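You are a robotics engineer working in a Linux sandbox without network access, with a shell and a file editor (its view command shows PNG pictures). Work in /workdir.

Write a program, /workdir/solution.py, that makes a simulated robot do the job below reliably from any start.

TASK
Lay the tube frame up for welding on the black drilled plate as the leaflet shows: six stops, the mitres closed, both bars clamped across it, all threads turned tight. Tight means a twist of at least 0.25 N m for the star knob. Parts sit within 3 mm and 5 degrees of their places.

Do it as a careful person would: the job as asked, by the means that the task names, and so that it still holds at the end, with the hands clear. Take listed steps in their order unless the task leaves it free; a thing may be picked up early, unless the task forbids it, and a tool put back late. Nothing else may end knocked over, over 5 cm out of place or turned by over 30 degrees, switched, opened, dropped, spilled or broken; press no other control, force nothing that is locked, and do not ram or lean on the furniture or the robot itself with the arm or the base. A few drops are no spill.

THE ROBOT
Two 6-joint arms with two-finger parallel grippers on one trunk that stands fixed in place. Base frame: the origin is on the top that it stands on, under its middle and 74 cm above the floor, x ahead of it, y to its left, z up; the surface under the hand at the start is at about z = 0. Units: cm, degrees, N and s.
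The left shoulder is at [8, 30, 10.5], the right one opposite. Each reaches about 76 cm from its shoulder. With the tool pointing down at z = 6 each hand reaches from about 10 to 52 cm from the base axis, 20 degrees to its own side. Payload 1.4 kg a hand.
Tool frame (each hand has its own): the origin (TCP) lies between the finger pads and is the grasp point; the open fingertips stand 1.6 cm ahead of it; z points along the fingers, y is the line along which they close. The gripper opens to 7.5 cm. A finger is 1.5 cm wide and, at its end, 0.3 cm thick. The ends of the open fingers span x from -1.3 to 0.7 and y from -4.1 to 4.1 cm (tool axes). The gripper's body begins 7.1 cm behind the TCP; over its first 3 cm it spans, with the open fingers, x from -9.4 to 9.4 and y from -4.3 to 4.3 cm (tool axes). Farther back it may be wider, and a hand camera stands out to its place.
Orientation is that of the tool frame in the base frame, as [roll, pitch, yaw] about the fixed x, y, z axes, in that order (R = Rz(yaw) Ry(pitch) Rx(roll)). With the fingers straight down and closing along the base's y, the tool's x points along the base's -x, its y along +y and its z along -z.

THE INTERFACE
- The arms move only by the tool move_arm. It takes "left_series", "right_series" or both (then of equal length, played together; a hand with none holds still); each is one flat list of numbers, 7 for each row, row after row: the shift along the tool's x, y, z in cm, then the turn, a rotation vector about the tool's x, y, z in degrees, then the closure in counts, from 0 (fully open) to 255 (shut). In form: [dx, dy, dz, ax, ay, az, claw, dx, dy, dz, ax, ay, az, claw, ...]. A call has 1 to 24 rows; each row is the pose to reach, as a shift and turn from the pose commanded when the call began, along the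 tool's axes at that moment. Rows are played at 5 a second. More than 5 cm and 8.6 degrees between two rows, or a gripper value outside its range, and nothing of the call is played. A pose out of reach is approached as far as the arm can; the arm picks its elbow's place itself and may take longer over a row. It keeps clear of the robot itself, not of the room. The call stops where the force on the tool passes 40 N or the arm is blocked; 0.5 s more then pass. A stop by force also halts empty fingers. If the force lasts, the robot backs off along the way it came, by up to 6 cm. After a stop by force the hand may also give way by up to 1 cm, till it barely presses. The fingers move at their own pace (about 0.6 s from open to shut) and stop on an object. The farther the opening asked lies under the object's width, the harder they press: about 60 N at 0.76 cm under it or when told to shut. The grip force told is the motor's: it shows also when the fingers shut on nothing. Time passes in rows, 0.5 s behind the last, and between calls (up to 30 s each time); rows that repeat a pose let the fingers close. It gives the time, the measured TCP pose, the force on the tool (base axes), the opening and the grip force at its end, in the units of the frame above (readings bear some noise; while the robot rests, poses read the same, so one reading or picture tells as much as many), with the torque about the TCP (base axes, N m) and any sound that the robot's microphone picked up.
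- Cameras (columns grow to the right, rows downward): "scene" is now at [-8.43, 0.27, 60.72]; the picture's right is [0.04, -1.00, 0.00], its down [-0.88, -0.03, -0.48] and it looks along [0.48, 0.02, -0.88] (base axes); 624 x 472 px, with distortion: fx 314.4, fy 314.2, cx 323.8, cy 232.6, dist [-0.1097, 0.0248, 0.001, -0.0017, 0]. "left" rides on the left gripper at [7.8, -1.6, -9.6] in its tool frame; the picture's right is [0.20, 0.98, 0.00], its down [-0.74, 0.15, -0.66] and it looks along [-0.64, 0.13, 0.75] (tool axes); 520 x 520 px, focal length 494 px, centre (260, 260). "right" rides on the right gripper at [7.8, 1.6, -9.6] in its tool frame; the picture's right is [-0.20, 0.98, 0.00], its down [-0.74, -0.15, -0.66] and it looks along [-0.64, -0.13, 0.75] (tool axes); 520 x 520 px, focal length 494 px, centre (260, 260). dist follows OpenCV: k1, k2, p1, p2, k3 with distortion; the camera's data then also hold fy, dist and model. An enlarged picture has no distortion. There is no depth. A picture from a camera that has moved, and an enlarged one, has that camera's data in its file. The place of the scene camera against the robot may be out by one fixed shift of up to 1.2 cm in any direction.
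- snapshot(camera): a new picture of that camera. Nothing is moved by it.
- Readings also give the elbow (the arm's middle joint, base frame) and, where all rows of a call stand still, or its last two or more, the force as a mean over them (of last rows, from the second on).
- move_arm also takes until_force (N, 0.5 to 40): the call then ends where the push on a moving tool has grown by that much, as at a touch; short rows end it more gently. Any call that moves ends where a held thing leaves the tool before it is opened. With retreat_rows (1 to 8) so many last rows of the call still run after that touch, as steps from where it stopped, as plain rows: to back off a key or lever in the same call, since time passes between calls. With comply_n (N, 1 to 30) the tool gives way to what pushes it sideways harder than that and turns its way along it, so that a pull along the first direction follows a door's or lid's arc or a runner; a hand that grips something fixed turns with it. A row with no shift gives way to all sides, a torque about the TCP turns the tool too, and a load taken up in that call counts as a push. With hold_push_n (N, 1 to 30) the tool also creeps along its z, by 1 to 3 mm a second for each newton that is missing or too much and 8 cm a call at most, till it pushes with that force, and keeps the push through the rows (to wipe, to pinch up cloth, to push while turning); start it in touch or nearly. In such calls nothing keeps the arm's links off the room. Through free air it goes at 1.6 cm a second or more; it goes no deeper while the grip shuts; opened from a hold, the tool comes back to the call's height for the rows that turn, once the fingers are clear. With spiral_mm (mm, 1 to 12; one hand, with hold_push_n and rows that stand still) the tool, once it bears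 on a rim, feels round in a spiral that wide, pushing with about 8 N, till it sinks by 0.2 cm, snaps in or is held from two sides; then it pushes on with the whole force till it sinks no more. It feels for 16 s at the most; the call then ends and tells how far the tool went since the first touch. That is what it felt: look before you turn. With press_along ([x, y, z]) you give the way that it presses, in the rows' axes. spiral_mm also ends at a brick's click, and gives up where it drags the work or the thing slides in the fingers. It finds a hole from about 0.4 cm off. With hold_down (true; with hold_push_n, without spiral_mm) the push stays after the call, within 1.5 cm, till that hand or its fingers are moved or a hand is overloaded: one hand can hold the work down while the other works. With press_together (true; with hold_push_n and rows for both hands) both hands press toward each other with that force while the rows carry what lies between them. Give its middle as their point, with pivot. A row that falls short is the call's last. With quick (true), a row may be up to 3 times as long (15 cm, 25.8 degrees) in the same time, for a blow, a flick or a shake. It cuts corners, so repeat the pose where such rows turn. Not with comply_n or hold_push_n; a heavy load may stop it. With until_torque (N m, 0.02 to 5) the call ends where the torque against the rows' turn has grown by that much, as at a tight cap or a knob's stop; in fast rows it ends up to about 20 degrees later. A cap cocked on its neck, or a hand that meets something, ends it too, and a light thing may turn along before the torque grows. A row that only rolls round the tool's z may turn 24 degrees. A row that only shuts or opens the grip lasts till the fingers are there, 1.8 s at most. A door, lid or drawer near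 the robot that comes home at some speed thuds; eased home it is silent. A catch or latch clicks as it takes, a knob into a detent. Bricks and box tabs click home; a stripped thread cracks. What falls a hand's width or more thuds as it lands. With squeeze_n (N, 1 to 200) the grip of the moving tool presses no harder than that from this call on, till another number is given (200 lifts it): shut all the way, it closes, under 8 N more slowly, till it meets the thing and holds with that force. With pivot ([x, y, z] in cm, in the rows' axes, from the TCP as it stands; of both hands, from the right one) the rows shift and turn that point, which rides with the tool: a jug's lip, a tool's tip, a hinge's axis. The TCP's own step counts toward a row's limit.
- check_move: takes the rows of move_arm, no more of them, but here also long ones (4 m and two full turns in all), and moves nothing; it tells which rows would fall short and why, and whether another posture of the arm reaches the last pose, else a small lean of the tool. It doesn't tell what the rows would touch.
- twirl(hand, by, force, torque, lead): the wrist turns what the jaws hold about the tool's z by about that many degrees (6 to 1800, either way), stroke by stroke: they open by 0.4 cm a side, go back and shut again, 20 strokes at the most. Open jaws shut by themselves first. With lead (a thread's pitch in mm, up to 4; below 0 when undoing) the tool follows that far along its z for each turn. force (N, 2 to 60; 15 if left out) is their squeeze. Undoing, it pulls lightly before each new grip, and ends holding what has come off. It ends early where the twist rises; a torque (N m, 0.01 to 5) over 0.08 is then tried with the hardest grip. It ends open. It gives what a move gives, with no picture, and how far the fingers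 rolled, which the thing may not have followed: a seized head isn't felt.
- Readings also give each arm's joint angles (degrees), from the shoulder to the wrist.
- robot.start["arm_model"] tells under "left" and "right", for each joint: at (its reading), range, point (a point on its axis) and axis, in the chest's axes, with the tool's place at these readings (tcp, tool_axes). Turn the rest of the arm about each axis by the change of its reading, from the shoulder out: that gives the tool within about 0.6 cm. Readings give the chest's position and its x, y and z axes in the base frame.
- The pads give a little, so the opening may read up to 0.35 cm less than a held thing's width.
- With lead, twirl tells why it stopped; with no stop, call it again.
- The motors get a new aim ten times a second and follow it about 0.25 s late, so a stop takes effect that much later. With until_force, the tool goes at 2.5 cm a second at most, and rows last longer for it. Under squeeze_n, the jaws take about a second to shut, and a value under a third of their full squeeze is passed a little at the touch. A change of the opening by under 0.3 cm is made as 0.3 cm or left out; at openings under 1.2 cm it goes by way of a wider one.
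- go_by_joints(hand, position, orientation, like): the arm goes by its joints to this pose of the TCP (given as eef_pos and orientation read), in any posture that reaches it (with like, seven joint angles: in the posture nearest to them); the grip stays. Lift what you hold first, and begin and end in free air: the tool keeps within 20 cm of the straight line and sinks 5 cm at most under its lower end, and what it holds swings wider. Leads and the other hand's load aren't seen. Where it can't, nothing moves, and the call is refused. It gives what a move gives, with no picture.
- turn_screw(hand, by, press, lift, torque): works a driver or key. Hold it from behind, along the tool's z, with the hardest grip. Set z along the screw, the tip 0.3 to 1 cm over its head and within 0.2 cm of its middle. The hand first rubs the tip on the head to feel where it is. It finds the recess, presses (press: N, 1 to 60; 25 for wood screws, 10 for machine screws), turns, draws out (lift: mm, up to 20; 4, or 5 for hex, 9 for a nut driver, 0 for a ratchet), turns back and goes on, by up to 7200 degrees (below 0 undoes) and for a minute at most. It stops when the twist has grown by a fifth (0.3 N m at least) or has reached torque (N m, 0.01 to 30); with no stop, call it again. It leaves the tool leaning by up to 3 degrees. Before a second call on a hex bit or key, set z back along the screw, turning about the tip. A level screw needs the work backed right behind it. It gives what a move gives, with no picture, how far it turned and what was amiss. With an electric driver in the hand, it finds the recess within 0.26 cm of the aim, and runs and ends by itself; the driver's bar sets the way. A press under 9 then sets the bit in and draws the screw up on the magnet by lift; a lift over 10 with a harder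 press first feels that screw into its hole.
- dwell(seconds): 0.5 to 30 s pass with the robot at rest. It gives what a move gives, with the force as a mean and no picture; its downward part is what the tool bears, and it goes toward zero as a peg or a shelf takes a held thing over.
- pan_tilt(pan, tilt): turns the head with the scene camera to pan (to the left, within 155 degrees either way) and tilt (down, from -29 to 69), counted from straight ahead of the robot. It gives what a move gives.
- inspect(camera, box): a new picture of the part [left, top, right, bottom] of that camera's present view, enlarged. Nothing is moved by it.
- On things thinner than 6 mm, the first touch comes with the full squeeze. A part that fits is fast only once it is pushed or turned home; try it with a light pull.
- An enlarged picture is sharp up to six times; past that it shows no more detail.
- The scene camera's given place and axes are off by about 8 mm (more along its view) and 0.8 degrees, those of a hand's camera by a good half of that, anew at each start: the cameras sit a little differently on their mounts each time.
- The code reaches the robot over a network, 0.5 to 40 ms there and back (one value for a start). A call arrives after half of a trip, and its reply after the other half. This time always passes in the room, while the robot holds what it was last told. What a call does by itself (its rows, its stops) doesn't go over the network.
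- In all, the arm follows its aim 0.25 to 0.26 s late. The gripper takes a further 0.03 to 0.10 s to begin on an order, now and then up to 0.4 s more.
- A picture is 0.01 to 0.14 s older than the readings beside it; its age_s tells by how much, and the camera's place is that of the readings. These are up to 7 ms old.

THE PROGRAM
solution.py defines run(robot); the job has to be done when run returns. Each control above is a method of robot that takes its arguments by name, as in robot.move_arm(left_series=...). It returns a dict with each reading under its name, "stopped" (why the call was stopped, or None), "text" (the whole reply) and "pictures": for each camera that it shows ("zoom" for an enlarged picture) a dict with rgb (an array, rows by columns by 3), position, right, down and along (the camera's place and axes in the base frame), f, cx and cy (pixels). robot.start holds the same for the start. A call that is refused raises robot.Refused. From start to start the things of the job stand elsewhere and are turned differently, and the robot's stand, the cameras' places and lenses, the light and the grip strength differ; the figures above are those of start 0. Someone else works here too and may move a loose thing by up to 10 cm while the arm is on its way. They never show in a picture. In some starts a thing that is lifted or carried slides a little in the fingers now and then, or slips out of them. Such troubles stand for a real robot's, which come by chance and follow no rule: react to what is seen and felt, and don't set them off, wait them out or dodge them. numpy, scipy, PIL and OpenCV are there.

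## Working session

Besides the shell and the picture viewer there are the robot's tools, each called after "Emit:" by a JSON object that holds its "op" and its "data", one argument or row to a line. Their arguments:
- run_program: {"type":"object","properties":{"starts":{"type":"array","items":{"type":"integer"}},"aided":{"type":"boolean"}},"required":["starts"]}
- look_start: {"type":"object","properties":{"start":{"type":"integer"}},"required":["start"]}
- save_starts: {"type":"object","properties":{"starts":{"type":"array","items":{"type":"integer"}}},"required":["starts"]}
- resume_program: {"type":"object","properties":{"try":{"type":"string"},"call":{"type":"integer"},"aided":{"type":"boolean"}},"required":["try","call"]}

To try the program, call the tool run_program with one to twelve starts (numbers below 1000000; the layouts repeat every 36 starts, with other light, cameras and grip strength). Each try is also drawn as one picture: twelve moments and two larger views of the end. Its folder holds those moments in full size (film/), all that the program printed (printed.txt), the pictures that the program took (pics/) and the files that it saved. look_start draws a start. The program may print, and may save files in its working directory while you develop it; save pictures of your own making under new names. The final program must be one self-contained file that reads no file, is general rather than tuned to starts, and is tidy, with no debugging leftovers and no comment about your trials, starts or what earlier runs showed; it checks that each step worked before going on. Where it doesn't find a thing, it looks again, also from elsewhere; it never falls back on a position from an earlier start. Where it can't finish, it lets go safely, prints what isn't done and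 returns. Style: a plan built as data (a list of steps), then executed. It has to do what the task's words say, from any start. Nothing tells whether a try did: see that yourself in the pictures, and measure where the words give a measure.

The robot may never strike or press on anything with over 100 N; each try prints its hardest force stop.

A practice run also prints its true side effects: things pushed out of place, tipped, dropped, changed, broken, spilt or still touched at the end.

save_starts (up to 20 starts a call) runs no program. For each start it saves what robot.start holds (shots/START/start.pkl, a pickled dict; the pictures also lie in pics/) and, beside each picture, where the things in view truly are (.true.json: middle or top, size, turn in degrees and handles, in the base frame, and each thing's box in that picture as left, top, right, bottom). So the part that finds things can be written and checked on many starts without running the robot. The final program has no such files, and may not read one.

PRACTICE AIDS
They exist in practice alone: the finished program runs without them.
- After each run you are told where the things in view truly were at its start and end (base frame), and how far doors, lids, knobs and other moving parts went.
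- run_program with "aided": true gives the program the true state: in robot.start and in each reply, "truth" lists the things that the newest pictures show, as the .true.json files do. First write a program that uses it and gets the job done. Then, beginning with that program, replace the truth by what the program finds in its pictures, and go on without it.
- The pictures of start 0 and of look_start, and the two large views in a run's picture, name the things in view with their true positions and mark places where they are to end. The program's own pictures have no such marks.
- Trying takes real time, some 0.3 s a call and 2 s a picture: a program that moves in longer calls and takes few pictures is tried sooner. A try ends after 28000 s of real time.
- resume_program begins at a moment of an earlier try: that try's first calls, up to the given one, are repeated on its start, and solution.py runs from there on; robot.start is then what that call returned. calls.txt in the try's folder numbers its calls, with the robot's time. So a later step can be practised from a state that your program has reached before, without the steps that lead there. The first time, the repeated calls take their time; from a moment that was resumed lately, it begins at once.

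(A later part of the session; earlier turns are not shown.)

Emit:
{"op": "run_program", "data": {
  "starts": [216,219,225,227,230,233,234,236,238,240,246,249]
}}

```text
start 216: the program ran to its end; ended at 1564 s after 902 calls; force stops 0; side effects: none; picture: runs/050_start216/film.png
truly, at the start (base frame, cm): stop pin middle [38.0, -14.8, 2.7], turned -18.0 degrees; stop pin middle [37.7, -27.5, 2.7], turned 29.0 degrees; stop pin middle [10.0, 5.7, 2.7], turned 88.0 degrees; stop pin middle [50.9, -36.3, 2.7], turned 85.0 degrees; stop pin middle [44.1, -15.7, 2.7], turned 89.0 degrees; stop pin middle [24.1, -26.5, 2.7], turned 148.0 degrees; long mitred tube middle [28.3, 29.7, 1.3], turned 6.0 degrees; long mitred tube middle [35.4, 36.6, 1.3], turned 4.0 degrees; short mitred tube middle [26.8, 42.9, 1.3], turned -4.0 degrees; short mitred tube middle [36.9, 48.9, 1.3], turned -175.0 degrees; orange clamp bar middle [8.0, -14.3, 0.7], turned -132.0 degrees; orange clamp bar middle [20.6, -36.7, 0.7], turned -94.0 degrees; star knob middle [56.4, -20.0, 1.5], turned 64.0 degrees; frame leaflet middle [55.9, 11.0, 13.3], turned -84.0 degrees
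truly, at the end (base frame, cm): stop pin middle [29.5, 21.0, 5.0], turned -34.0 degrees; stop pin middle [19.5, -4.0, 5.0], turned 101.0 degrees; stop pin middle [39.5, 16.0, 5.0], turned -33.0 degrees; stop pin middle [39.5, -4.0, 5.0], turned -171.0 degrees; stop pin middle [19.5, 16.0, 5.0], turned 103.0 degrees; stop pin middle [29.5, -9.0, 5.0], turned -33.0 degrees; long mitred tube middle [37.1, 6.0, 5.8], turned 90.0 degrees; long mitred tube middle [21.9, 5.9, 5.8], turned -90.0 degrees; short mitred tube middle [29.5, -6.5, 5.8], turned 0.0 degrees; short mitred tube middle [29.4, 18.3, 5.8], turned -180.0 degrees; orange clamp bar middle [29.4, 1.1, 7.7], turned 90.0 degrees; orange clamp bar middle [29.5, 11.1, 7.7], turned 91.0 degrees; star knob middle [29.5, 1.0, 9.9], turned -93.0 degrees; star knob middle [29.5, 11.0, 9.9], turned -114.0 degrees
While trying to lay the long tubes: a long tube is not where it was
While trying to lay the bars across: the fingers do not get round the clamp bar
2729s cpu 183 [('insp', 162, 294, 0), ('go_b', 5, 20, 0), ('move', 575, 1838, 5050), ('snap', 137, 218, 0), ('chec', 23, 6, 69)]

start 219: the program ran to its end; ended at 1486 s after 863 calls; force stops 1, the hardest at 40 N; side effects: none; picture: runs/050_start219/film.png
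truly, at the start (base frame, cm): stop pin middle [15.4, -18.9, 2.7], turned 11.0 degrees; stop pin middle [30.6, -48.3, 2.7], turned -16.0 degrees; stop pin middle [18.4, -9.8, 2.7], turned -12.0 degrees; stop pin middle [26.2, -28.6, 2.7], turned -148.0 degrees; stop pin middle [48.5, -41.1, 2.7], turned -135.0 degrees; stop pin middle [14.6, -32.6, 1.2], turned 92.0 degrees; long mitred tube middle [37.0, 14.5, 1.3], turned -3.0 degrees; long mitred tube middle [32.9, 19.8, 1.3], turned -3.0 degrees; short mitred tube middle [38.1, 27.2, 1.3], turned 6.0 degrees; short mitred tube middle [32.3, 37.2, 1.3], turned 162.0 degrees; orange clamp bar middle [42.6, -58.5, 0.7], turned 94.0 degrees; orange clamp bar middle [16.8, -47.1, 0.7], turned -143.0 degrees; star knob middle [28.0, -61.1, 1.5], turned -27.0 degrees; star knob middle [37.1, -46.8, 1.5], turned -131.0 degrees
truly, at the end (base frame, cm): stop pin middle [34.5, 6.0, 5.0], turned 0.0 degrees; stop pin middle [24.5, 1.0, 5.0], turned -11.0 degrees; stop pin middle [44.5, -19.0, 5.0], turned -48.0 degrees; stop pin middle [24.5, -19.0, 5.0], turned -11.0 degrees; stop pin middle [34.5, -24.0, 5.0], turned -31.0 degrees; stop pin middle [44.5, 1.0, 5.0], turned -131.0 degrees; long mitred tube middle [42.1, -9.0, 5.8], turned 90.0 degrees; long mitred tube middle [26.9, -9.0, 5.8], turned -90.0 degrees; short mitred tube middle [34.4, -21.3, 5.8], turned 0.0 degrees; short mitred tube middle [34.4, 3.3, 5.8], turned -180.0 degrees; orange clamp bar middle [34.4, -3.9, 7.7], turned 90.0 degrees; orange clamp bar middle [34.4, -14.0, 7.7], turned -90.0 degrees; star knob middle [34.5, -14.0, 9.9], turned -147.0 degrees; star knob middle [34.5, -4.0, 9.9], turned 100.0 degrees
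While trying to lay the bars across: a clamp bar is not where it was
While trying to lay the bars across: the right arm was stopped: stopped in row 3 (right hand): the force on the tool passed its limit at 40 N (the readings are from after the stop); the commanded pose is now the measured one
2613s cpu 195 [('insp', 157, 289, 0), ('go_b', 10, 26, 0), ('move', 546, 1742, 4842), ('snap', 130, 206, 0), ('chec', 19, 4, 57)]

start 225: the program ran to its end; ended at 1369 s after 772 calls; force stops 0; side effects: none; picture: runs/050_start225/film.png
truly, at the start (base frame, cm): stop pin middle [12.7, -0.5, 2.7], turned -150.0 degrees; stop pin middle [32.5, -57.7, 2.7], turned -124.0 degrees; stop pin middle [49.6, -8.3, 2.7], turned 13.0 degrees; stop pin middle [35.4, -29.5, 3.0], turned -171.0 degrees; stop pin middle [42.0, -47.2, 2.7], turned 136.0 degrees; stop pin middle [28.2, -28.9, 2.7], turned -93.0 degrees; long mitred tube middle [34.6, 14.4, 1.3], turned -5.0 degrees; long mitred tube middle [35.6, 24.6, 1.3], turned 172.0 degrees; short mitred tube middle [29.0, 35.3, 1.3], turned -4.0 degrees; short mitred tube middle [45.6, 43.1, 1.3], turned 3.0 degrees; orange clamp bar middle [26.4, -45.6, 0.7], turned 106.0 degrees; orange clamp bar middle [24.1, -60.2, 0.7], turned 22.0 degrees; star knob middle [47.0, -30.0, 1.5], turned -176.0 degrees; star knob middle [61.0, -38.8, 1.5], turned 161.0 degrees; frame leaflet middle [63.2, -0.3, 13.3], turned -88.0 degrees
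truly, at the end (base frame, cm): stop pin middle [34.5, 6.0, 5.0], turned 139.0 degrees; stop pin middle [44.5, 1.0, 5.0], turned 112.0 degrees; stop pin middle [24.5, 1.0, 5.0], turned 12.0 degrees; stop pin middle [34.5, -24.0, 5.0], turned -155.0 degrees; stop pin middle [24.5, -19.0, 5.0], turned -124.0 degrees; stop pin middle [44.5, -19.0, 5.0], turned 108.0 degrees; long mitred tube middle [26.9, -9.1, 5.8], turned -90.0 degrees; long mitred tube middle [42.1, -9.0, 5.8], turned 90.0 degrees; short mitred tube middle [34.5, 3.3, 5.8], turned -180.0 degrees; short mitred tube middle [34.5, -21.3, 5.8], turned 0.0 degrees; orange clamp bar middle [34.6, -13.9, 7.7], turned 90.0 degrees; orange clamp bar middle [34.5, -4.0, 7.7], turned 90.0 degrees; star knob middle [34.5, -14.0, 9.9], turned -1.0 degrees; star knob middle [34.5, -4.0, 9.9], turned 26.0 degrees
2389s cpu 133 [('insp', 120, 235, 0), ('go_b', 5, 19, 0), ('move', 509, 1675, 4452), ('snap', 121, 191, 0), ('chec', 17, 4, 51)]

start 227: the program ran to its end; ended at 1348 s after 796 calls; force stops 0; side effects: none; picture: runs/050_start227/film.png
truly, at the start (base frame, cm): stop pin middle [18.0, -64.3, 2.7], turned -110.0 degrees; stop pin middle [11.3, -55.2, 2.7], turned 20.0 degrees; stop pin middle [43.7, -61.3, 2.7], turned -95.0 degrees; stop pin middle [6.9, -45.4, 2.7], turned 149.0 degrees; stop pin middle [20.6, -40.8, 2.7], turned -30.0 degrees; long mitred tube middle [23.5, -8.4, 1.3], turned -170.0 degrees; long mitred tube middle [45.6, 1.2, 1.3], turned 5.0 degrees; short mitred tube middle [22.8, 3.7, 1.3], turned -39.0 degrees; short mitred tube middle [40.6, 15.3, 1.3], turned 155.0 degrees; orange clamp bar middle [31.5, -65.3, 0.7], turned -71.0 degrees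; orange clamp bar middle [21.4, -77.6, 0.7], turned 115.0 degrees; star knob middle [39.5, -51.9, 1.5], turned -34.0 degrees; star knob middle [55.6, -61.1, 1.5], turned -117.0 degrees
truly, at the end (base frame, cm): stop pin middle [24.5, -39.0, 5.0], turned -20.0 degrees; stop pin middle [34.5, -44.0, 5.0], turned 148.0 degrees; stop pin middle [24.5, -19.0, 5.0], turned -98.0 degrees; stop pin middle [44.5, -19.0, 5.0], turned -12.0 degrees; stop pin middle [44.5, -39.0, 5.0], turned 149.0 degrees; stop pin middle [34.5, -14.0, 5.0], turned -134.0 degrees; long mitred tube middle [26.9, -29.0, 5.8], turned -90.0 degrees; long mitred tube middle [42.1, -28.9, 5.8], turned 90.0 degrees; short mitred tube middle [34.4, -16.7, 5.8], turned 180.0 degrees; short mitred tube middle [34.5, -41.3, 5.8], turned 0.0 degrees; orange clamp bar middle [34.5, -23.9, 7.7], turned -90.0 degrees; orange clamp bar middle [34.4, -34.0, 7.7], turned -90.0 degrees; star knob middle [34.5, -34.0, 9.9], turned 32.0 degrees; star knob middle [34.5, -24.0, 9.9], turned 32.0 degrees
While trying to lay the bars across: a clamp bar is not where it was
2488s cpu 179 [('insp', 133, 275, 0), ('go_b', 5, 22, 0), ('move', 515, 1644, 4249), ('snap', 123, 192, 0), ('chec', 20, 4, 60)]

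start 230: the program ran to its end; ended at 1360 s after 851 calls; force stops 0; side effects: none; picture: runs/050_start230/film.png
truly, at the start (base frame, cm): stop pin middle [17.1, 0.7, 2.7], turned -62.0 degrees; stop pin middle [50.9, -25.8, 2.7], turned 20.0 degrees; stop pin middle [22.8, -18.7, 2.7], turned -149.0 degrees; stop pin middle [38.0, -44.6, 2.7], turned 173.0 degrees; stop pin middle [56.5, -21.7, 2.7], turned -89.0 degrees; long mitred tube middle [27.8, 23.7, 1.3], turned -171.0 degrees; long mitred tube middle [29.2, 31.1, 1.3], turned -175.0 degrees; short mitred tube middle [25.1, 41.4, 1.3], turned 151.0 degrees; short mitred tube middle [39.5, 52.1, 1.3], turned 1.0 degrees; orange clamp bar middle [30.6, -35.5, 0.7], turned -89.0 degrees; orange clamp bar middle [26.4, -40.0, 0.7], turned -92.0 degrees; star knob middle [8.2, -17.0, 1.5], turned -65.0 degrees; star knob middle [45.2, -22.2, 1.5], turned -67.0 degrees; frame leaflet middle [63.9, 4.0, 13.3], turned -86.0 degrees
truly, at the end (base frame, cm): stop pin middle [34.5, 16.0, 5.0], turned -47.0 degrees; stop pin middle [24.5, 11.0, 5.0], turned 37.0 degrees; stop pin middle [44.5, 11.0, 5.0], turned -174.0 degrees; stop pin middle [24.5, -9.0, 5.0], turned -81.0 degrees; stop pin middle [44.5, -9.0, 5.0], turned -59.0 degrees; stop pin middle [34.5, -14.0, 5.0], turned 101.0 degrees; long mitred tube middle [26.9, 1.1, 5.8], turned -90.0 degrees; long mitred tube middle [42.1, 1.0, 5.8], turned 90.0 degrees; short mitred tube middle [34.5, 13.3, 5.8], turned -180.0 degrees; short mitred tube middle [34.5, -11.2, 5.8], turned 0.0 degrees; orange clamp bar middle [34.4, 6.1, 7.7], turned -90.0 degrees; orange clamp bar middle [34.4, -3.9, 7.7], turned -90.0 degrees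; star knob middle [8.4, -17.5, 1.5], turned -64.0 degrees; star knob middle [34.5, -4.0, 10.7], turned -13.0 degrees
While trying to lay the short tubes: the short tube does not go down between its stop and the mitres
While trying to lay the short tubes: the short tube does not go down between its stop and the mitres
While trying to start the star knobs: the left hand cannot get to a pose on its way
While trying to start the star knobs: the left hand cannot get to a pose on its way
While trying to start the star knobs: the left hand cannot get to a pose on its way
While trying to start the star knobs: the left hand cannot get to a pose on its way
While trying to start the star knobs: the left hand cannot get to a pose on its way
While trying to start the star knobs: the left hand cannot get to a pose on its way
While trying to start the star knobs: the left hand cannot get to a pose on its way
While trying to start the star knobs: the left hand cannot get to a pose on its way
While trying to start the star knobs: the left hand cannot get to a pose on its way
While trying to start the star knobs: the left hand cannot get to a pose on its way
While letting go: the left hand cannot get to a pose on its way
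Not done: start the star knobs.
Not done: tighten the star knobs.
Not done: check the work.
2461s cpu 189 [('insp', 124, 259, 0), ('go_b', 36, 69, 0), ('move', 516, 1504, 4577), ('snap', 143, 222, 0), ('chec', 28, 7, 84)]

start 233: the program ran to its end; ended at 1600 s after 1003 calls; force stops 0; side effects: none; picture: runs/050_start233/film.png
truly, at the start (base frame, cm): stop pin middle [42.9, -38.1, 1.2], turned -84.0 degrees; stop pin middle [15.4, -8.7, 2.7], turned 60.0 degrees; stop pin middle [18.3, -21.5, 2.7], turned 23.0 degrees; stop pin middle [31.7, -38.7, 2.7], turned -106.0 degrees; stop pin middle [48.3, -34.8, 2.7], turned -155.0 degrees; stop pin middle [44.4, -45.4, 2.7], turned -119.0 degrees; long mitred tube middle [30.0, 3.9, 1.3], turned -171.0 degrees; long mitred tube middle [37.2, 11.9, 1.3], turned 3.0 degrees; short mitred tube middle [35.1, 18.8, 1.3], turned 5.0 degrees; short mitred tube middle [42.0, 30.5, 1.3], turned -4.0 degrees; orange clamp bar middle [5.4, -44.5, 0.7], turned -96.0 degrees; orange clamp bar middle [11.8, -60.9, 0.7], turned -152.0 degrees; star knob middle [25.6, -38.5, 1.5], turned -107.0 degrees; frame leaflet middle [64.3, -23.8, 13.3], turned -96.0 degrees
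truly, at the end (base frame, cm): stop pin middle [44.5, -9.0, 5.0], turned -1.0 degrees; stop pin middle [34.5, -34.0, 5.0], turned 32.0 degrees; stop pin middle [34.5, -4.0, 5.0], turned 18.0 degrees; stop pin middle [44.5, -29.0, 5.0], turned 89.0 degrees; stop pin middle [24.5, -9.0, 5.0], turned -143.0 degrees; stop pin middle [24.5, -29.0, 5.0], turned -50.0 degrees; long mitred tube middle [26.9, -19.1, 5.8], turned -90.0 degrees; long mitred tube middle [42.1, -19.0, 5.8], turned 90.0 degrees; short mitred tube middle [34.5, -6.7, 5.8], turned -180.0 degrees; short mitred tube middle [34.4, -31.4, 5.8], turned 1.0 degrees; orange clamp bar middle [34.4, -14.0, 7.7], turned 90.0 degrees; orange clamp bar middle [34.5, -23.9, 7.7], turned -90.0 degrees; star knob middle [25.6, -38.5, 1.5], turned -107.0 degrees; star knob middle [34.5, -24.0, 10.7], turned 85.0 degrees
While trying to set the six stops: the left arm was stopped: stopped in row 4 (left hand): the held thing left the tool; the commanded pose is now the measured one
While trying to lay the short tubes: the left arm was stopped: stopped in row 6 (left hand): the held thing left the tool; the commanded pose is now the measured one
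While trying to start the star knobs: no star knob is found that can be brought to its place
While trying to start the star knobs: no star knob is found that can be brought to its place
While trying to start the star knobs: no star knob is found that can be brought to its place
While trying to start the star knobs: a star knob is not where it was
While trying to start the star knobs: no star knob is found that can be brought to its place
While trying to start the star knobs: no star knob is found that can be brought to its place
While trying to start the star knobs: no star knob is found that can be brought to its place
While trying to start the star knobs: a star knob is not where it was
While trying to start the star knobs: no star knob is found that can be brought to its place
While trying to start the star knobs: a star knob is not where it was
Not done: start the star knobs.
Not done: tighten the star knobs.
Not done: check the work.
3156s cpu 492 [('insp', 379, 585, 0), ('go_b', 6, 18, 0), ('move', 464, 1708, 4373), ('snap', 129, 202, 0), ('chec', 25, 10, 75)]

start 234: the program ran to its end; ended at 1601 s after 873 calls; force stops 0; side effects: none; picture: runs/050_start234/film.png
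truly, at the start (base frame, cm): stop pin middle [12.1, -3.6, 2.7], turned -102.0 degrees; stop pin middle [21.0, -23.2, 2.7], turned 134.0 degrees; stop pin middle [31.8, -18.3, 2.7], turned -90.0 degrees; stop pin middle [15.8, -15.2, 1.2], turned 126.0 degrees; stop pin middle [51.6, -29.1, 2.7], turned 81.0 degrees; long mitred tube middle [34.5, 26.3, 1.3], turned 176.0 degrees; long mitred tube middle [36.0, 31.5, 1.3], turned 1.0 degrees; short mitred tube middle [27.6, 37.8, 1.3], turned -172.0 degrees; orange clamp bar middle [25.2, -37.4, 0.7], turned -80.0 degrees; orange clamp bar middle [44.7, -26.8, 0.7], turned 174.0 degrees; star knob middle [55.6, -37.1, 1.5], turned -4.0 degrees; frame leaflet middle [64.5, 10.2, 13.3], turned -90.0 degrees
truly, at the end (base frame, cm): stop pin middle [34.5, 16.0, 5.0], turned -154.0 degrees; stop pin middle [34.5, -14.0, 5.0], turned -124.0 degrees; stop pin middle [24.5, -9.0, 5.0], turned 156.0 degrees; stop pin middle [44.5, -9.0, 5.0], turned 125.0 degrees; stop pin middle [44.5, 11.0, 5.0], turned -146.0 degrees; stop pin middle [24.5, 11.0, 5.0], turned 101.0 degrees; long mitred tube middle [42.1, 1.0, 5.8], turned 90.0 degrees; long mitred tube middle [26.9, 1.0, 5.8], turned -90.0 degrees; short mitred tube middle [34.5, -11.3, 5.8], turned 0.0 degrees; short mitred tube middle [34.5, 13.3, 5.8], turned -180.0 degrees; orange clamp bar middle [34.4, -3.9, 7.7], turned -90.0 degrees; orange clamp bar middle [34.4, 6.1, 7.7], turned 90.0 degrees; star knob middle [34.5, -4.0, 9.9], turned 30.0 degrees; star knob middle [34.5, 6.0, 9.9], turned 41.0 degrees
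While trying to set the six stops: the left arm was stopped: stopped in row 17 (left hand): the held thing left the tool; the commanded pose is now the measured one
While trying to lay the short tubes: a short tube is not where it was
2672s cpu 211 [('insp', 152, 268, 0), ('go_b', 8, 22, 0), ('move', 565, 1797, 5223), ('snap', 129, 198, 0), ('chec', 19, 4, 57)]

start 236: the program ran to its end; ended at 1385 s after 742 calls; force stops 0; side effects: none; picture: runs/050_start236/film.png
truly, at the start (base frame, cm): stop pin middle [12.7, -6.2, 2.7], turned 27.0 degrees; stop pin middle [19.2, -23.5, 2.7], turned -126.0 degrees; stop pin middle [31.7, -24.2, 2.7], turned -170.0 degrees; stop pin middle [14.1, -18.7, 2.7], turned -132.0 degrees; long mitred tube middle [37.1, 20.1, 1.3], turned -1.0 degrees; long mitred tube middle [28.4, 28.0, 1.3], turned 5.0 degrees; short mitred tube middle [23.5, 51.4, 1.3], turned -24.0 degrees; short mitred tube middle [31.4, 35.0, 1.3], turned -3.0 degrees; orange clamp bar middle [8.2, -43.3, 0.7], turned 73.0 degrees; orange clamp bar middle [41.8, -38.4, 0.7], turned -37.0 degrees; star knob middle [39.0, -26.2, 1.5], turned -56.0 degrees; star knob middle [19.4, -54.0, 1.5], turned 170.0 degrees; frame leaflet middle [55.7, -7.2, 13.3], turned -95.0 degrees
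truly, at the end (base frame, cm): stop pin middle [29.5, 11.0, 5.0], turned 73.0 degrees; stop pin middle [19.5, 6.0, 5.0], turned -95.0 degrees; stop pin middle [39.5, -14.0, 5.0], turned 56.0 degrees; stop pin middle [29.5, -19.0, 5.0], turned 57.0 degrees; stop pin middle [19.5, -14.0, 5.0], turned -124.0 degrees; stop pin middle [39.5, 6.0, 5.0], turned -87.0 degrees; long mitred tube middle [21.9, -4.0, 5.8], turned -90.0 degrees; long mitred tube middle [37.1, -3.9, 5.8], turned 90.0 degrees; short mitred tube middle [29.4, 8.4, 5.8], turned 180.0 degrees; short mitred tube middle [29.6, -16.2, 5.8], turned 0.0 degrees; orange clamp bar middle [29.4, -9.0, 7.7], turned 90.0 degrees; orange clamp bar middle [29.5, 1.1, 7.7], turned -90.0 degrees; star knob middle [29.5, -9.0, 9.9], turned 124.0 degrees; star knob middle [29.5, 1.0, 9.9], turned -84.0 degrees
2473s cpu 154 [('insp', 103, 203, 0), ('go_b', 6, 20, 0), ('move', 508, 1723, 4385), ('snap', 108, 181, 0), ('chec', 17, 4, 51)]

start 238: the program ran to its end; ended at 1236 s after 723 calls; force stops 0; side effects: none; picture: runs/050_start238/film.png
truly, at the start (base frame, cm): stop pin middle [48.9, -27.6, 2.7], turned 15.0 degrees; stop pin middle [16.1, -31.9, 2.7], turned 1.0 degrees; stop pin middle [5.7, -59.7, 2.7], turned -60.0 degrees; stop pin middle [20.8, -66.2, 2.7], turned -70.0 degrees; stop pin middle [45.3, -74.1, 2.7], turned 0.0 degrees; stop pin middle [27.0, -48.6, 2.7], turned -91.0 degrees; long mitred tube middle [20.0, -7.1, 1.3], turned 14.0 degrees; long mitred tube middle [35.0, 2.0, 1.3], turned 6.0 degrees; short mitred tube middle [44.4, 10.0, 1.3], turned 178.0 degrees; short mitred tube middle [38.4, 23.8, 1.3], turned -4.0 degrees; orange clamp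 bar middle [13.5, -55.0, 0.7], turned 16.0 degrees; orange clamp bar middle [29.2, -71.2, 0.7], turned -89.0 degrees; star knob middle [43.7, -51.4, 1.5], turned -109.0 degrees
truly, at the end (base frame, cm): stop pin middle [24.5, -19.0, 5.0], turned -3.0 degrees; stop pin middle [44.5, -39.0, 5.0], turned 123.0 degrees; stop pin middle [34.5, -14.0, 5.0], turned 67.0 degrees; stop pin middle [34.5, -44.0, 5.0], turned 71.0 degrees; stop pin middle [44.5, -19.0, 5.0], turned -6.0 degrees; stop pin middle [24.5, -39.0, 5.0], turned 12.0 degrees; long mitred tube middle [42.1, -28.8, 5.8], turned 90.0 degrees; long mitred tube middle [26.9, -29.0, 5.8], turned -90.0 degrees; short mitred tube middle [34.5, -16.6, 5.8], turned -180.0 degrees; short mitred tube middle [34.5, -41.2, 5.8], turned 0.0 degrees; orange clamp bar middle [34.5, -23.9, 7.7], turned 90.0 degrees; orange clamp bar middle [34.5, -34.1, 7.7], turned -90.0 degrees; star knob middle [34.5, -34.0, 9.9], turned 43.0 degrees; star knob middle [34.5, -24.0, 9.9], turned -41.0 degrees
2342s cpu 137 [('insp', 102, 206, 0), ('go_b', 5, 20, 0), ('move', 484, 1635, 3896), ('snap', 115, 192, 0), ('chec', 17, 4, 51)]

start 240: the program ran to its end; ended at 1525 s after 851 calls; force stops 0; side effects: none; picture: runs/050_start240/film.png
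truly, at the start (base frame, cm): stop pin middle [56.6, -7.6, 2.7], turned -109.0 degrees; stop pin middle [35.6, -15.3, 2.7], turned 133.0 degrees; stop pin middle [18.3, 4.2, 2.7], turned -105.0 degrees; stop pin middle [24.7, 2.1, 2.7], turned 81.0 degrees; stop pin middle [16.4, 13.7, 2.7], turned 105.0 degrees; stop pin middle [14.1, -8.6, 1.2], turned -103.0 degrees; long mitred tube middle [24.3, 44.2, 1.3], turned 4.0 degrees; long mitred tube middle [18.1, 51.3, 1.3], turned 3.0 degrees; short mitred tube middle [40.9, 59.5, 1.3], turned -19.0 degrees; short mitred tube middle [15.2, 68.4, 1.3], turned 1.0 degrees; orange clamp bar middle [30.7, -25.7, 0.7], turned -98.0 degrees; orange clamp bar middle [62.8, -17.8, 0.7], turned 98.0 degrees; star knob middle [43.0, -2.6, 1.5], turned 80.0 degrees; star knob middle [49.3, 18.2, 1.5], turned -70.0 degrees; frame leaflet middle [65.0, 20.5, 13.3], turned -85.0 degrees
truly, at the end (base frame, cm): stop pin middle [34.5, 6.0, 5.0], turned -79.0 degrees; stop pin middle [24.5, 11.0, 5.0], turned 101.0 degrees; stop pin middle [34.5, 36.0, 5.0], turned -31.0 degrees; stop pin middle [24.5, 31.0, 5.0], turned 124.0 degrees; stop pin middle [44.5, 31.0, 5.0], turned 149.0 degrees; stop pin middle [44.5, 11.0, 5.0], turned 117.0 degrees; long mitred tube middle [26.9, 20.9, 5.8], turned -90.0 degrees; long mitred tube middle [42.1, 20.9, 5.8], turned 90.0 degrees; short mitred tube middle [34.4, 8.6, 5.8], turned 1.0 degrees; short mitred tube middle [34.5, 33.2, 5.8], turned -180.0 degrees; orange clamp bar middle [34.4, 16.0, 7.7], turned 90.0 degrees; orange clamp bar middle [34.4, 26.1, 7.7], turned -89.0 degrees; star knob middle [34.5, 16.0, 9.9], turned -64.0 degrees; star knob middle [34.5, 26.0, 9.9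], turned 94.0 degrees
While trying to lay the long tubes: the left arm was stopped: stopped in row 5 (left hand): the held thing left the tool; the commanded pose is now the measured one
2772s cpu 213 [('insp', 129, 244, 0), ('go_b', 7, 24, 0), ('move', 558, 1910, 4908), ('snap', 138, 213, 0), ('chec', 19, 4, 57)]

start 246: the program ran to its end; ended at 1482 s after 810 calls; force stops 0; side effects: none; picture: runs/050_start246/film.png
truly, at the start (base frame, cm): stop pin middle [33.8, -8.6, 2.7], turned -105.0 degrees; stop pin middle [38.7, -11.7, 2.7], turned 13.0 degrees; stop pin middle [15.3, 4.8, 2.7], turned 46.0 degrees; stop pin middle [45.2, -18.4, 1.2], turned 88.0 degrees; stop pin middle [12.1, -0.7, 2.7], turned 42.0 degrees; stop pin middle [16.1, -9.8, 2.7], turned -52.0 degrees; long mitred tube middle [38.6, 40.2, 1.3], turned 1.0 degrees; long mitred tube middle [19.6, 46.9, 1.3], turned -176.0 degrees; short mitred tube middle [34.8, 66.4, 1.3], turned 156.0 degrees; short mitred tube middle [30.4, 55.0, 1.3], turned -159.0 degrees; orange clamp bar middle [28.3, -25.3, 0.7], turned -82.0 degrees; orange clamp bar middle [24.9, -38.1, 0.7], turned 31.0 degrees; star knob middle [47.9, -35.4, 1.5], turned -5.0 degrees; star knob middle [52.4, -26.4, 1.5], turned 22.0 degrees; frame leaflet middle [60.5, 13.4, 13.3], turned -86.0 degrees
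truly, at the end (base frame, cm): stop pin middle [44.5, 21.0, 5.0], turned -132.0 degrees; stop pin middle [24.5, 1.0, 5.0], turned 56.0 degrees; stop pin middle [34.5, -4.0, 5.0], turned 44.0 degrees; stop pin middle [44.5, 1.0, 5.0], turned 169.0 degrees; stop pin middle [34.5, 26.0, 5.0], turned -5.0 degrees; stop pin middle [24.5, 21.0, 5.0], turned -13.0 degrees; long mitred tube middle [26.9, 11.0, 5.8], turned -90.0 degrees; long mitred tube middle [42.1, 10.9, 5.8], turned 90.0 degrees; short mitred tube middle [34.5, -1.3, 5.8], turned 0.0 degrees; short mitred tube middle [34.5, 23.3, 5.8], turned 180.0 degrees; orange clamp bar middle [34.4, 6.0, 7.7], turned -90.0 degrees; orange clamp bar middle [34.4, 16.1, 7.7], turned -90.0 degrees; star knob middle [34.5, 16.0, 9.9], turned 11.0 degrees; star knob middle [34.5, 6.0, 9.9], turned 177.0 degrees
While trying to start the star knobs: a star knob is not where it was
2594s cpu 181 [('insp', 130, 246, 0), ('go_b', 5, 21, 0), ('move', 534, 1784, 4799), ('snap', 121, 191, 0), ('chec', 20, 5, 60)]

start 249: the program ran to its end; ended at 1433 s after 809 calls; force stops 0; side effects: none; picture: runs/050_start249/film.png
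truly, at the start (base frame, cm): stop pin middle [2.1, -16.6, 2.7], turned -102.0 degrees; stop pin middle [46.2, -24.8, 2.7], turned 2.0 degrees; stop pin middle [52.7, -21.6, 2.7], turned 1.0 degrees; stop pin middle [50.6, -12.0, 2.7], turned -43.0 degrees; stop pin middle [48.8, -40.2, 2.7], turned -40.0 degrees; stop pin middle [15.7, -20.4, 2.7], turned -166.0 degrees; long mitred tube middle [37.2, 25.6, 1.3], turned -2.0 degrees; long mitred tube middle [37.5, 32.0, 1.3], turned 1.0 degrees; short mitred tube middle [27.9, 39.1, 1.3], turned 12.0 degrees; short mitred tube middle [47.0, 48.7, 1.3], turned -67.0 degrees; orange clamp bar middle [31.5, -35.2, 0.7], turned -89.0 degrees; orange clamp bar middle [30.7, -47.6, 0.7], turned 161.0 degrees; star knob middle [44.4, -34.6, 1.5], turned 80.0 degrees; star knob middle [12.0, -13.6, 1.5], turned -122.0 degrees; frame leaflet middle [66.7, -1.6, 13.3], turned -88.0 degrees
truly, at the end (base frame, cm): stop pin middle [34.5, 16.0, 5.0], turned -10.0 degrees; stop pin middle [24.5, -9.0, 5.0], turned 34.0 degrees; stop pin middle [44.5, -9.0, 5.0], turned 78.0 degrees; stop pin middle [24.5, 11.0, 5.0], turned -11.0 degrees; stop pin middle [34.5, -14.0, 5.0], turned 64.0 degrees; stop pin middle [44.5, 11.0, 5.0], turned 165.0 degrees; long mitred tube middle [42.0, 1.4, 5.8], turned 90.0 degrees; long mitred tube middle [26.9, 1.0, 5.8], turned -90.0 degrees; short mitred tube middle [34.6, -11.2, 5.8], turned 1.0 degrees; short mitred tube middle [34.5, 13.5, 5.8], turned -178.0 degrees; orange clamp bar middle [34.5, -3.9, 7.7], turned -90.0 degrees; orange clamp bar middle [34.4, 6.0, 7.7], turned -90.0 degrees; star knob middle [34.5, -4.0, 9.9], turned 108.0 degrees; star knob middle [34.5, 6.0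, 9.9], turned -106.0 degrees
2388s cpu 141 [('insp', 116, 223, 0), ('go_b', 6, 18, 0), ('move', 543, 1659, 4811), ('snap', 124, 198, 0), ('chec', 20, 4, 60)]
```

```bash
cd /workdir/dev; ls; wc -l parts/*; ls /workdir/runs | tail -15; cat build.sh; cat harness.py; cat expA.py
```

```text
b
body.py
build.sh
cal1.py
cal2.py
cal3.py
cal4.py
cal5.py
cal6.py
ck.py
crop.py
dl.py
ed.py
exp1.py
exp10.py
exp11.py
exp12.py
exp2.py
exp3.py
exp4.py
exp5.py
exp6.py
exp7.py
exp8.py
exp9.py
expA.py
expB.py
expD.py
expD2.py
expE.py
expK.py
expK2.py
expR.py
expS.py
exph.py
fb.py
harness.py
hv.py
keep.py
keep2.py
keep3.py
keep4.py
keep5.py
keep6.py
keep7.py
kin0.py
lag.py
lib.py
mock.py
mont.py
pano.py
parktest.py
parts
parts_bak1
parts_bak10
parts_bak2
parts_bak3
parts_bak4
parts_bak5
parts_bak6
parts_bak7
parts_bak8
parts_bak9
plan2.py
plansim.py
plantest.py
rp.py
sp.py
srch.py
srch2.py
srch3.py
st.py
survlib.py
t1.py
t2.py
t3.py
tr.py
util.py
vw.py
why.py
why2.py
wind.py
   292 parts/a_geom.py
   152 parts/b_view.py
   131 parts/c_plate.py
   233 parts/d_shapes.py
   192 parts/e_find.py
   103 parts/e_stray.py
   350 parts/f_arm.py
   231 parts/g_room.py
   413 parts/h_grips.py
   555 parts/i_skills.py
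   245 parts/j_plan.py
  2897 total
049_start196
049_start205
049_start207
050_start216
050_start219
050_start225
050_start227
050_start230
050_start233
050_start234
050_start236
050_start238
050_start240
050_start246
050_start249
#!/bin/bash
# usage: build.sh [experiment file]
cd /workdir/dev; cat parts/*.py $@ > ../solution.py; python3 -c "import ast;ast.parse(open('/workdir/solution.py').read())"; wc -l ../solution.py

import pickle,time,os,io,sys
np.set_printoptions(precision=2,suppress=True,linewidth=170)
LIMIT=[2000]; CALLS=[0]; T0=time.time(); TIMES={}; LAGS=[]
class Proxy:
    def __init__(s,robot,n=0): s.robot=robot; s.n=n; s.start=robot.start; s.Refused=robot.Refused; s.truth=None
    def __getattr__(s,name):
        f=getattr(s.robot,name)
        def call(**kw):
            if s.n>LIMIT[0]: raise SystemExit('call limit')
            t=time.time(); r=f(**kw); s.n+=1; CALLS[0]=s.n; e=TIMES.setdefault(name,[0,0.,0]); e[0]+=1; e[1]+=time.time()-t; e[2]+=len(kw.get('left_series') or kw.get('right_series') or [])//7
            if name not in ('snapshot','inspect'):
                odd=[l for l in r.get('text','').split('\n') if not l.startswith(('t:','left_','right_','chest','head','left joints','right joints','truth'))]
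                if odd: trace('TEXT',name,str(odd)[:400])
            if r.get('truth'): s.truth=r['truth']
            return r
        return call
def _objs(robot):
    d={k:v for k,v in globals().items() if isinstance(v,(Kind,type)) and getattr(v,'__module__',None) in (Kind.__module__,)}; d['robot']=robot; return d
def checkpoint(b,name=''):
    objs={id(v):k for k,v in _objs(b.robot).items()}
    class P(pickle.Pickler):
        def persistent_id(s,o): return objs.get(id(o))
    P(open(f'ck_{b.robot.n}.pkl','wb')).dump(b)
    with open('cks.txt','a') as f: f.write(f'{b.robot.n} {name} {time.time()-T0:.0f}s cpu {time.process_time():.0f} {[(k[:4],v[0],round(v[1]),v[2]) for k,v in TIMES.items()]}\n')
    pickle.dump(LAGS,open('lags.pkl','wb'))
def restore(robot,path):
    CALLS[0]=int(path.split('_')[-1][:-4])
    robot=Proxy(robot,int(path.split('_')[-1][:-4])); objs=_objs(robot)
    class U(pickle.Unpickler):
        def persistent_load(s,k): return objs[k]
    return U(open(path,'rb')).load()
def _overlay(part,v,size=300):
    s=v.scale_at(part.middle); h=min(max(part.kind.size)*0.62+0.8,v.width/2/s); z=size/(2*h*s); c=v.project(part.middle)
    if 2*h*s>=v.width-1: c=np.array([v.width,v.height])/2
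    M=np.array([[z,0,size/2-z*c[0]],[0,z,size/2-z*c[1]]]); im=cv2.warpAffine(v.rgb,M,(size,size),flags=cv2.INTER_CUBIC); im=(255*(im/255)**0.8).astype(np.uint8)
    for p in visible_edges(part,v)[1]*z+M[:,2]: cv2.circle(im,(int(p[0]*16),int(p[1]*16)),10,(0,255,0),-1,cv2.LINE_AA,4)
    return im
_N=[0]
def trace(tag,*a):
    out=[];part=None
    for x in a:
        if isinstance(x,Part): part=x; out.append(f'{x.kind.name[:6]} m{x.merit:.2f} s{x.support:.2f} c{x.colour:.2f} v{x.seen:.2f}')
        elif isinstance(x,View):
            _N[0]+=1; os.makedirs('tr',exist_ok=True); im=_overlay(part,x); cv2.putText(im,f'{_N[0]} {tag}',(3,14),0,0.5,(255,255,0),1); cv2.imwrite(f'tr/{_N[0]:03d}.jpg',im[...,::-1]); out.append(f'#{_N[0]}')
        elif isinstance(x,(float,np.floating)): out.append(f'{x:.2f}')
        else: out.append(str(x))
    with open('trace.txt','a') as f: f.write(' '.join([f'[{CALLS[0]}]',tag]+out)+'\n')

_play=Arm.play
def _logged(s,orders,*a,**k):
    q0=s.q; r=_play(s,orders,*a,**k); LAGS.append(dict(side=s.side,orders=np.array(orders),q0=q0,q=s.q,way=s.way.copy(),load=s.load,trim=s.trim.copy(),by=[sys._getframe(k).f_code.co_name for k in (2,3)])); return r
Arm.play=_logged

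def guarded(f,*a):
    try: return f(*a)
    finally: pickle.dump(LAGS,open('lags.pkl','wb')); print(f'{time.time()-T0:.0f}s cpu {time.process_time():.0f}',[(k[:4],v[0],round(v[1]),v[2]) for k,v in TIMES.items()])
def _vget(s): return {k:v for k,v in s.__dict__.items() if k not in ('colour','grey','shade')}
View.__getstate__=_vget
_stock=Bench.take_stock
def _stock2(s,view):
    _stock(s,view); t=getattr(s.robot,'truth',None); _N[0]+=1; os.makedirs('tr',exist_ok=True); im=view.rgb.copy()
    for p in s.parts():
        for x in visible_edges(p,view)[1]: cv2.circle(im,(int(x[0]),int(x[1])),1,(0,255,0) if p in s.loose else (0,255,255),-1)
    cv2.imwrite(f'tr/pano{_N[0]:03d}.jpg',im[...,::-1]); trace('pano',_N[0])
    if t: trace('truth',[(x['name'][:6],*x['centre'],x['yaw'],x.get('tilt')) for x in t if 'leaf' not in x['name']])
Bench.take_stock=_stock2

MOST_SETBACKS=12
LIMIT[0]=2600
def _judge(robot,b):
    t=robot.snapshot(camera='scene').get('truth')
    if not t: return
    trace('endtruth',[(x['name'][:6],*x['centre'],x['yaw'],x.get('tilt')) for x in t if 'leaf' not in x['name']])
    names={'stop p':PIN,'long m':LONG_TUBE,'short ':SHORT_TUBE,'orange':BAR,'star k':KNOB}
    T=[(names[x['name'][:6]],np.array(x['centre']),x['yaw'],x.get('tilt') or 0) for x in t if x['name'][:6] in names]
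    A,B=[],[]
    for k,c,_,_ in T:
        p=apply(b.base,c)
        for S in SLOTS[k]*(k is PIN):
            if norm((p-S[:3,3])[:2])<1.7: A.append(c[:2]); B.append(S[:2,3])
    if len(A)<3: return
    A,B=np.array(A),np.array(B); a,bb=A-A.mean(0),B-B.mean(0)
    ang=math.atan2((a[:,0]*bb[:,1]-a[:,1]*bb[:,0]).sum(),(a*bb).sum()); R=hinge(2,math.degrees(ang))[:2,:2]
    out=[]
    for k in list(KIT)[1:]:
        for S in SLOTS[k]:
            c=min([x for x in T if x[0] is k],key=lambda x:norm(R@(x[1][:2]-A.mean(0))+B.mean(0)-S[:2,3]),default=None)
            if c is None: out.append(k.name[:2]+' none'); continue
            d=(R@(c[1][:2]-A.mean(0))+B.mean(0)-S[:2,3])@S[:2,:2]; yaw=(c[2]+math.degrees(ang)+45)%90-45
            out.append(f'{k.name[:2]} {d[0]:.2f},{d[1]:.2f} z{c[1][2]}'+(f' y{yaw:.1f}' if k.oblong else '')+(f' t{c[3]}' if c[3] else '')+('!!' if norm(d)>0.27 else ''))
    print('TRUE pins',len(A),'|',' | '.join(out)); trace('TRUE',' | '.join(out))
def _run(robot):
    bench=Bench(robot)
    undone=execute(bench)
    stand_down(bench)
    for step in undone: print(f"Not done: {step.aim}.")
    checkpoint(bench,'end'); _judge(robot,bench)
def run(robot): guarded(_run,Proxy(robot))
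```

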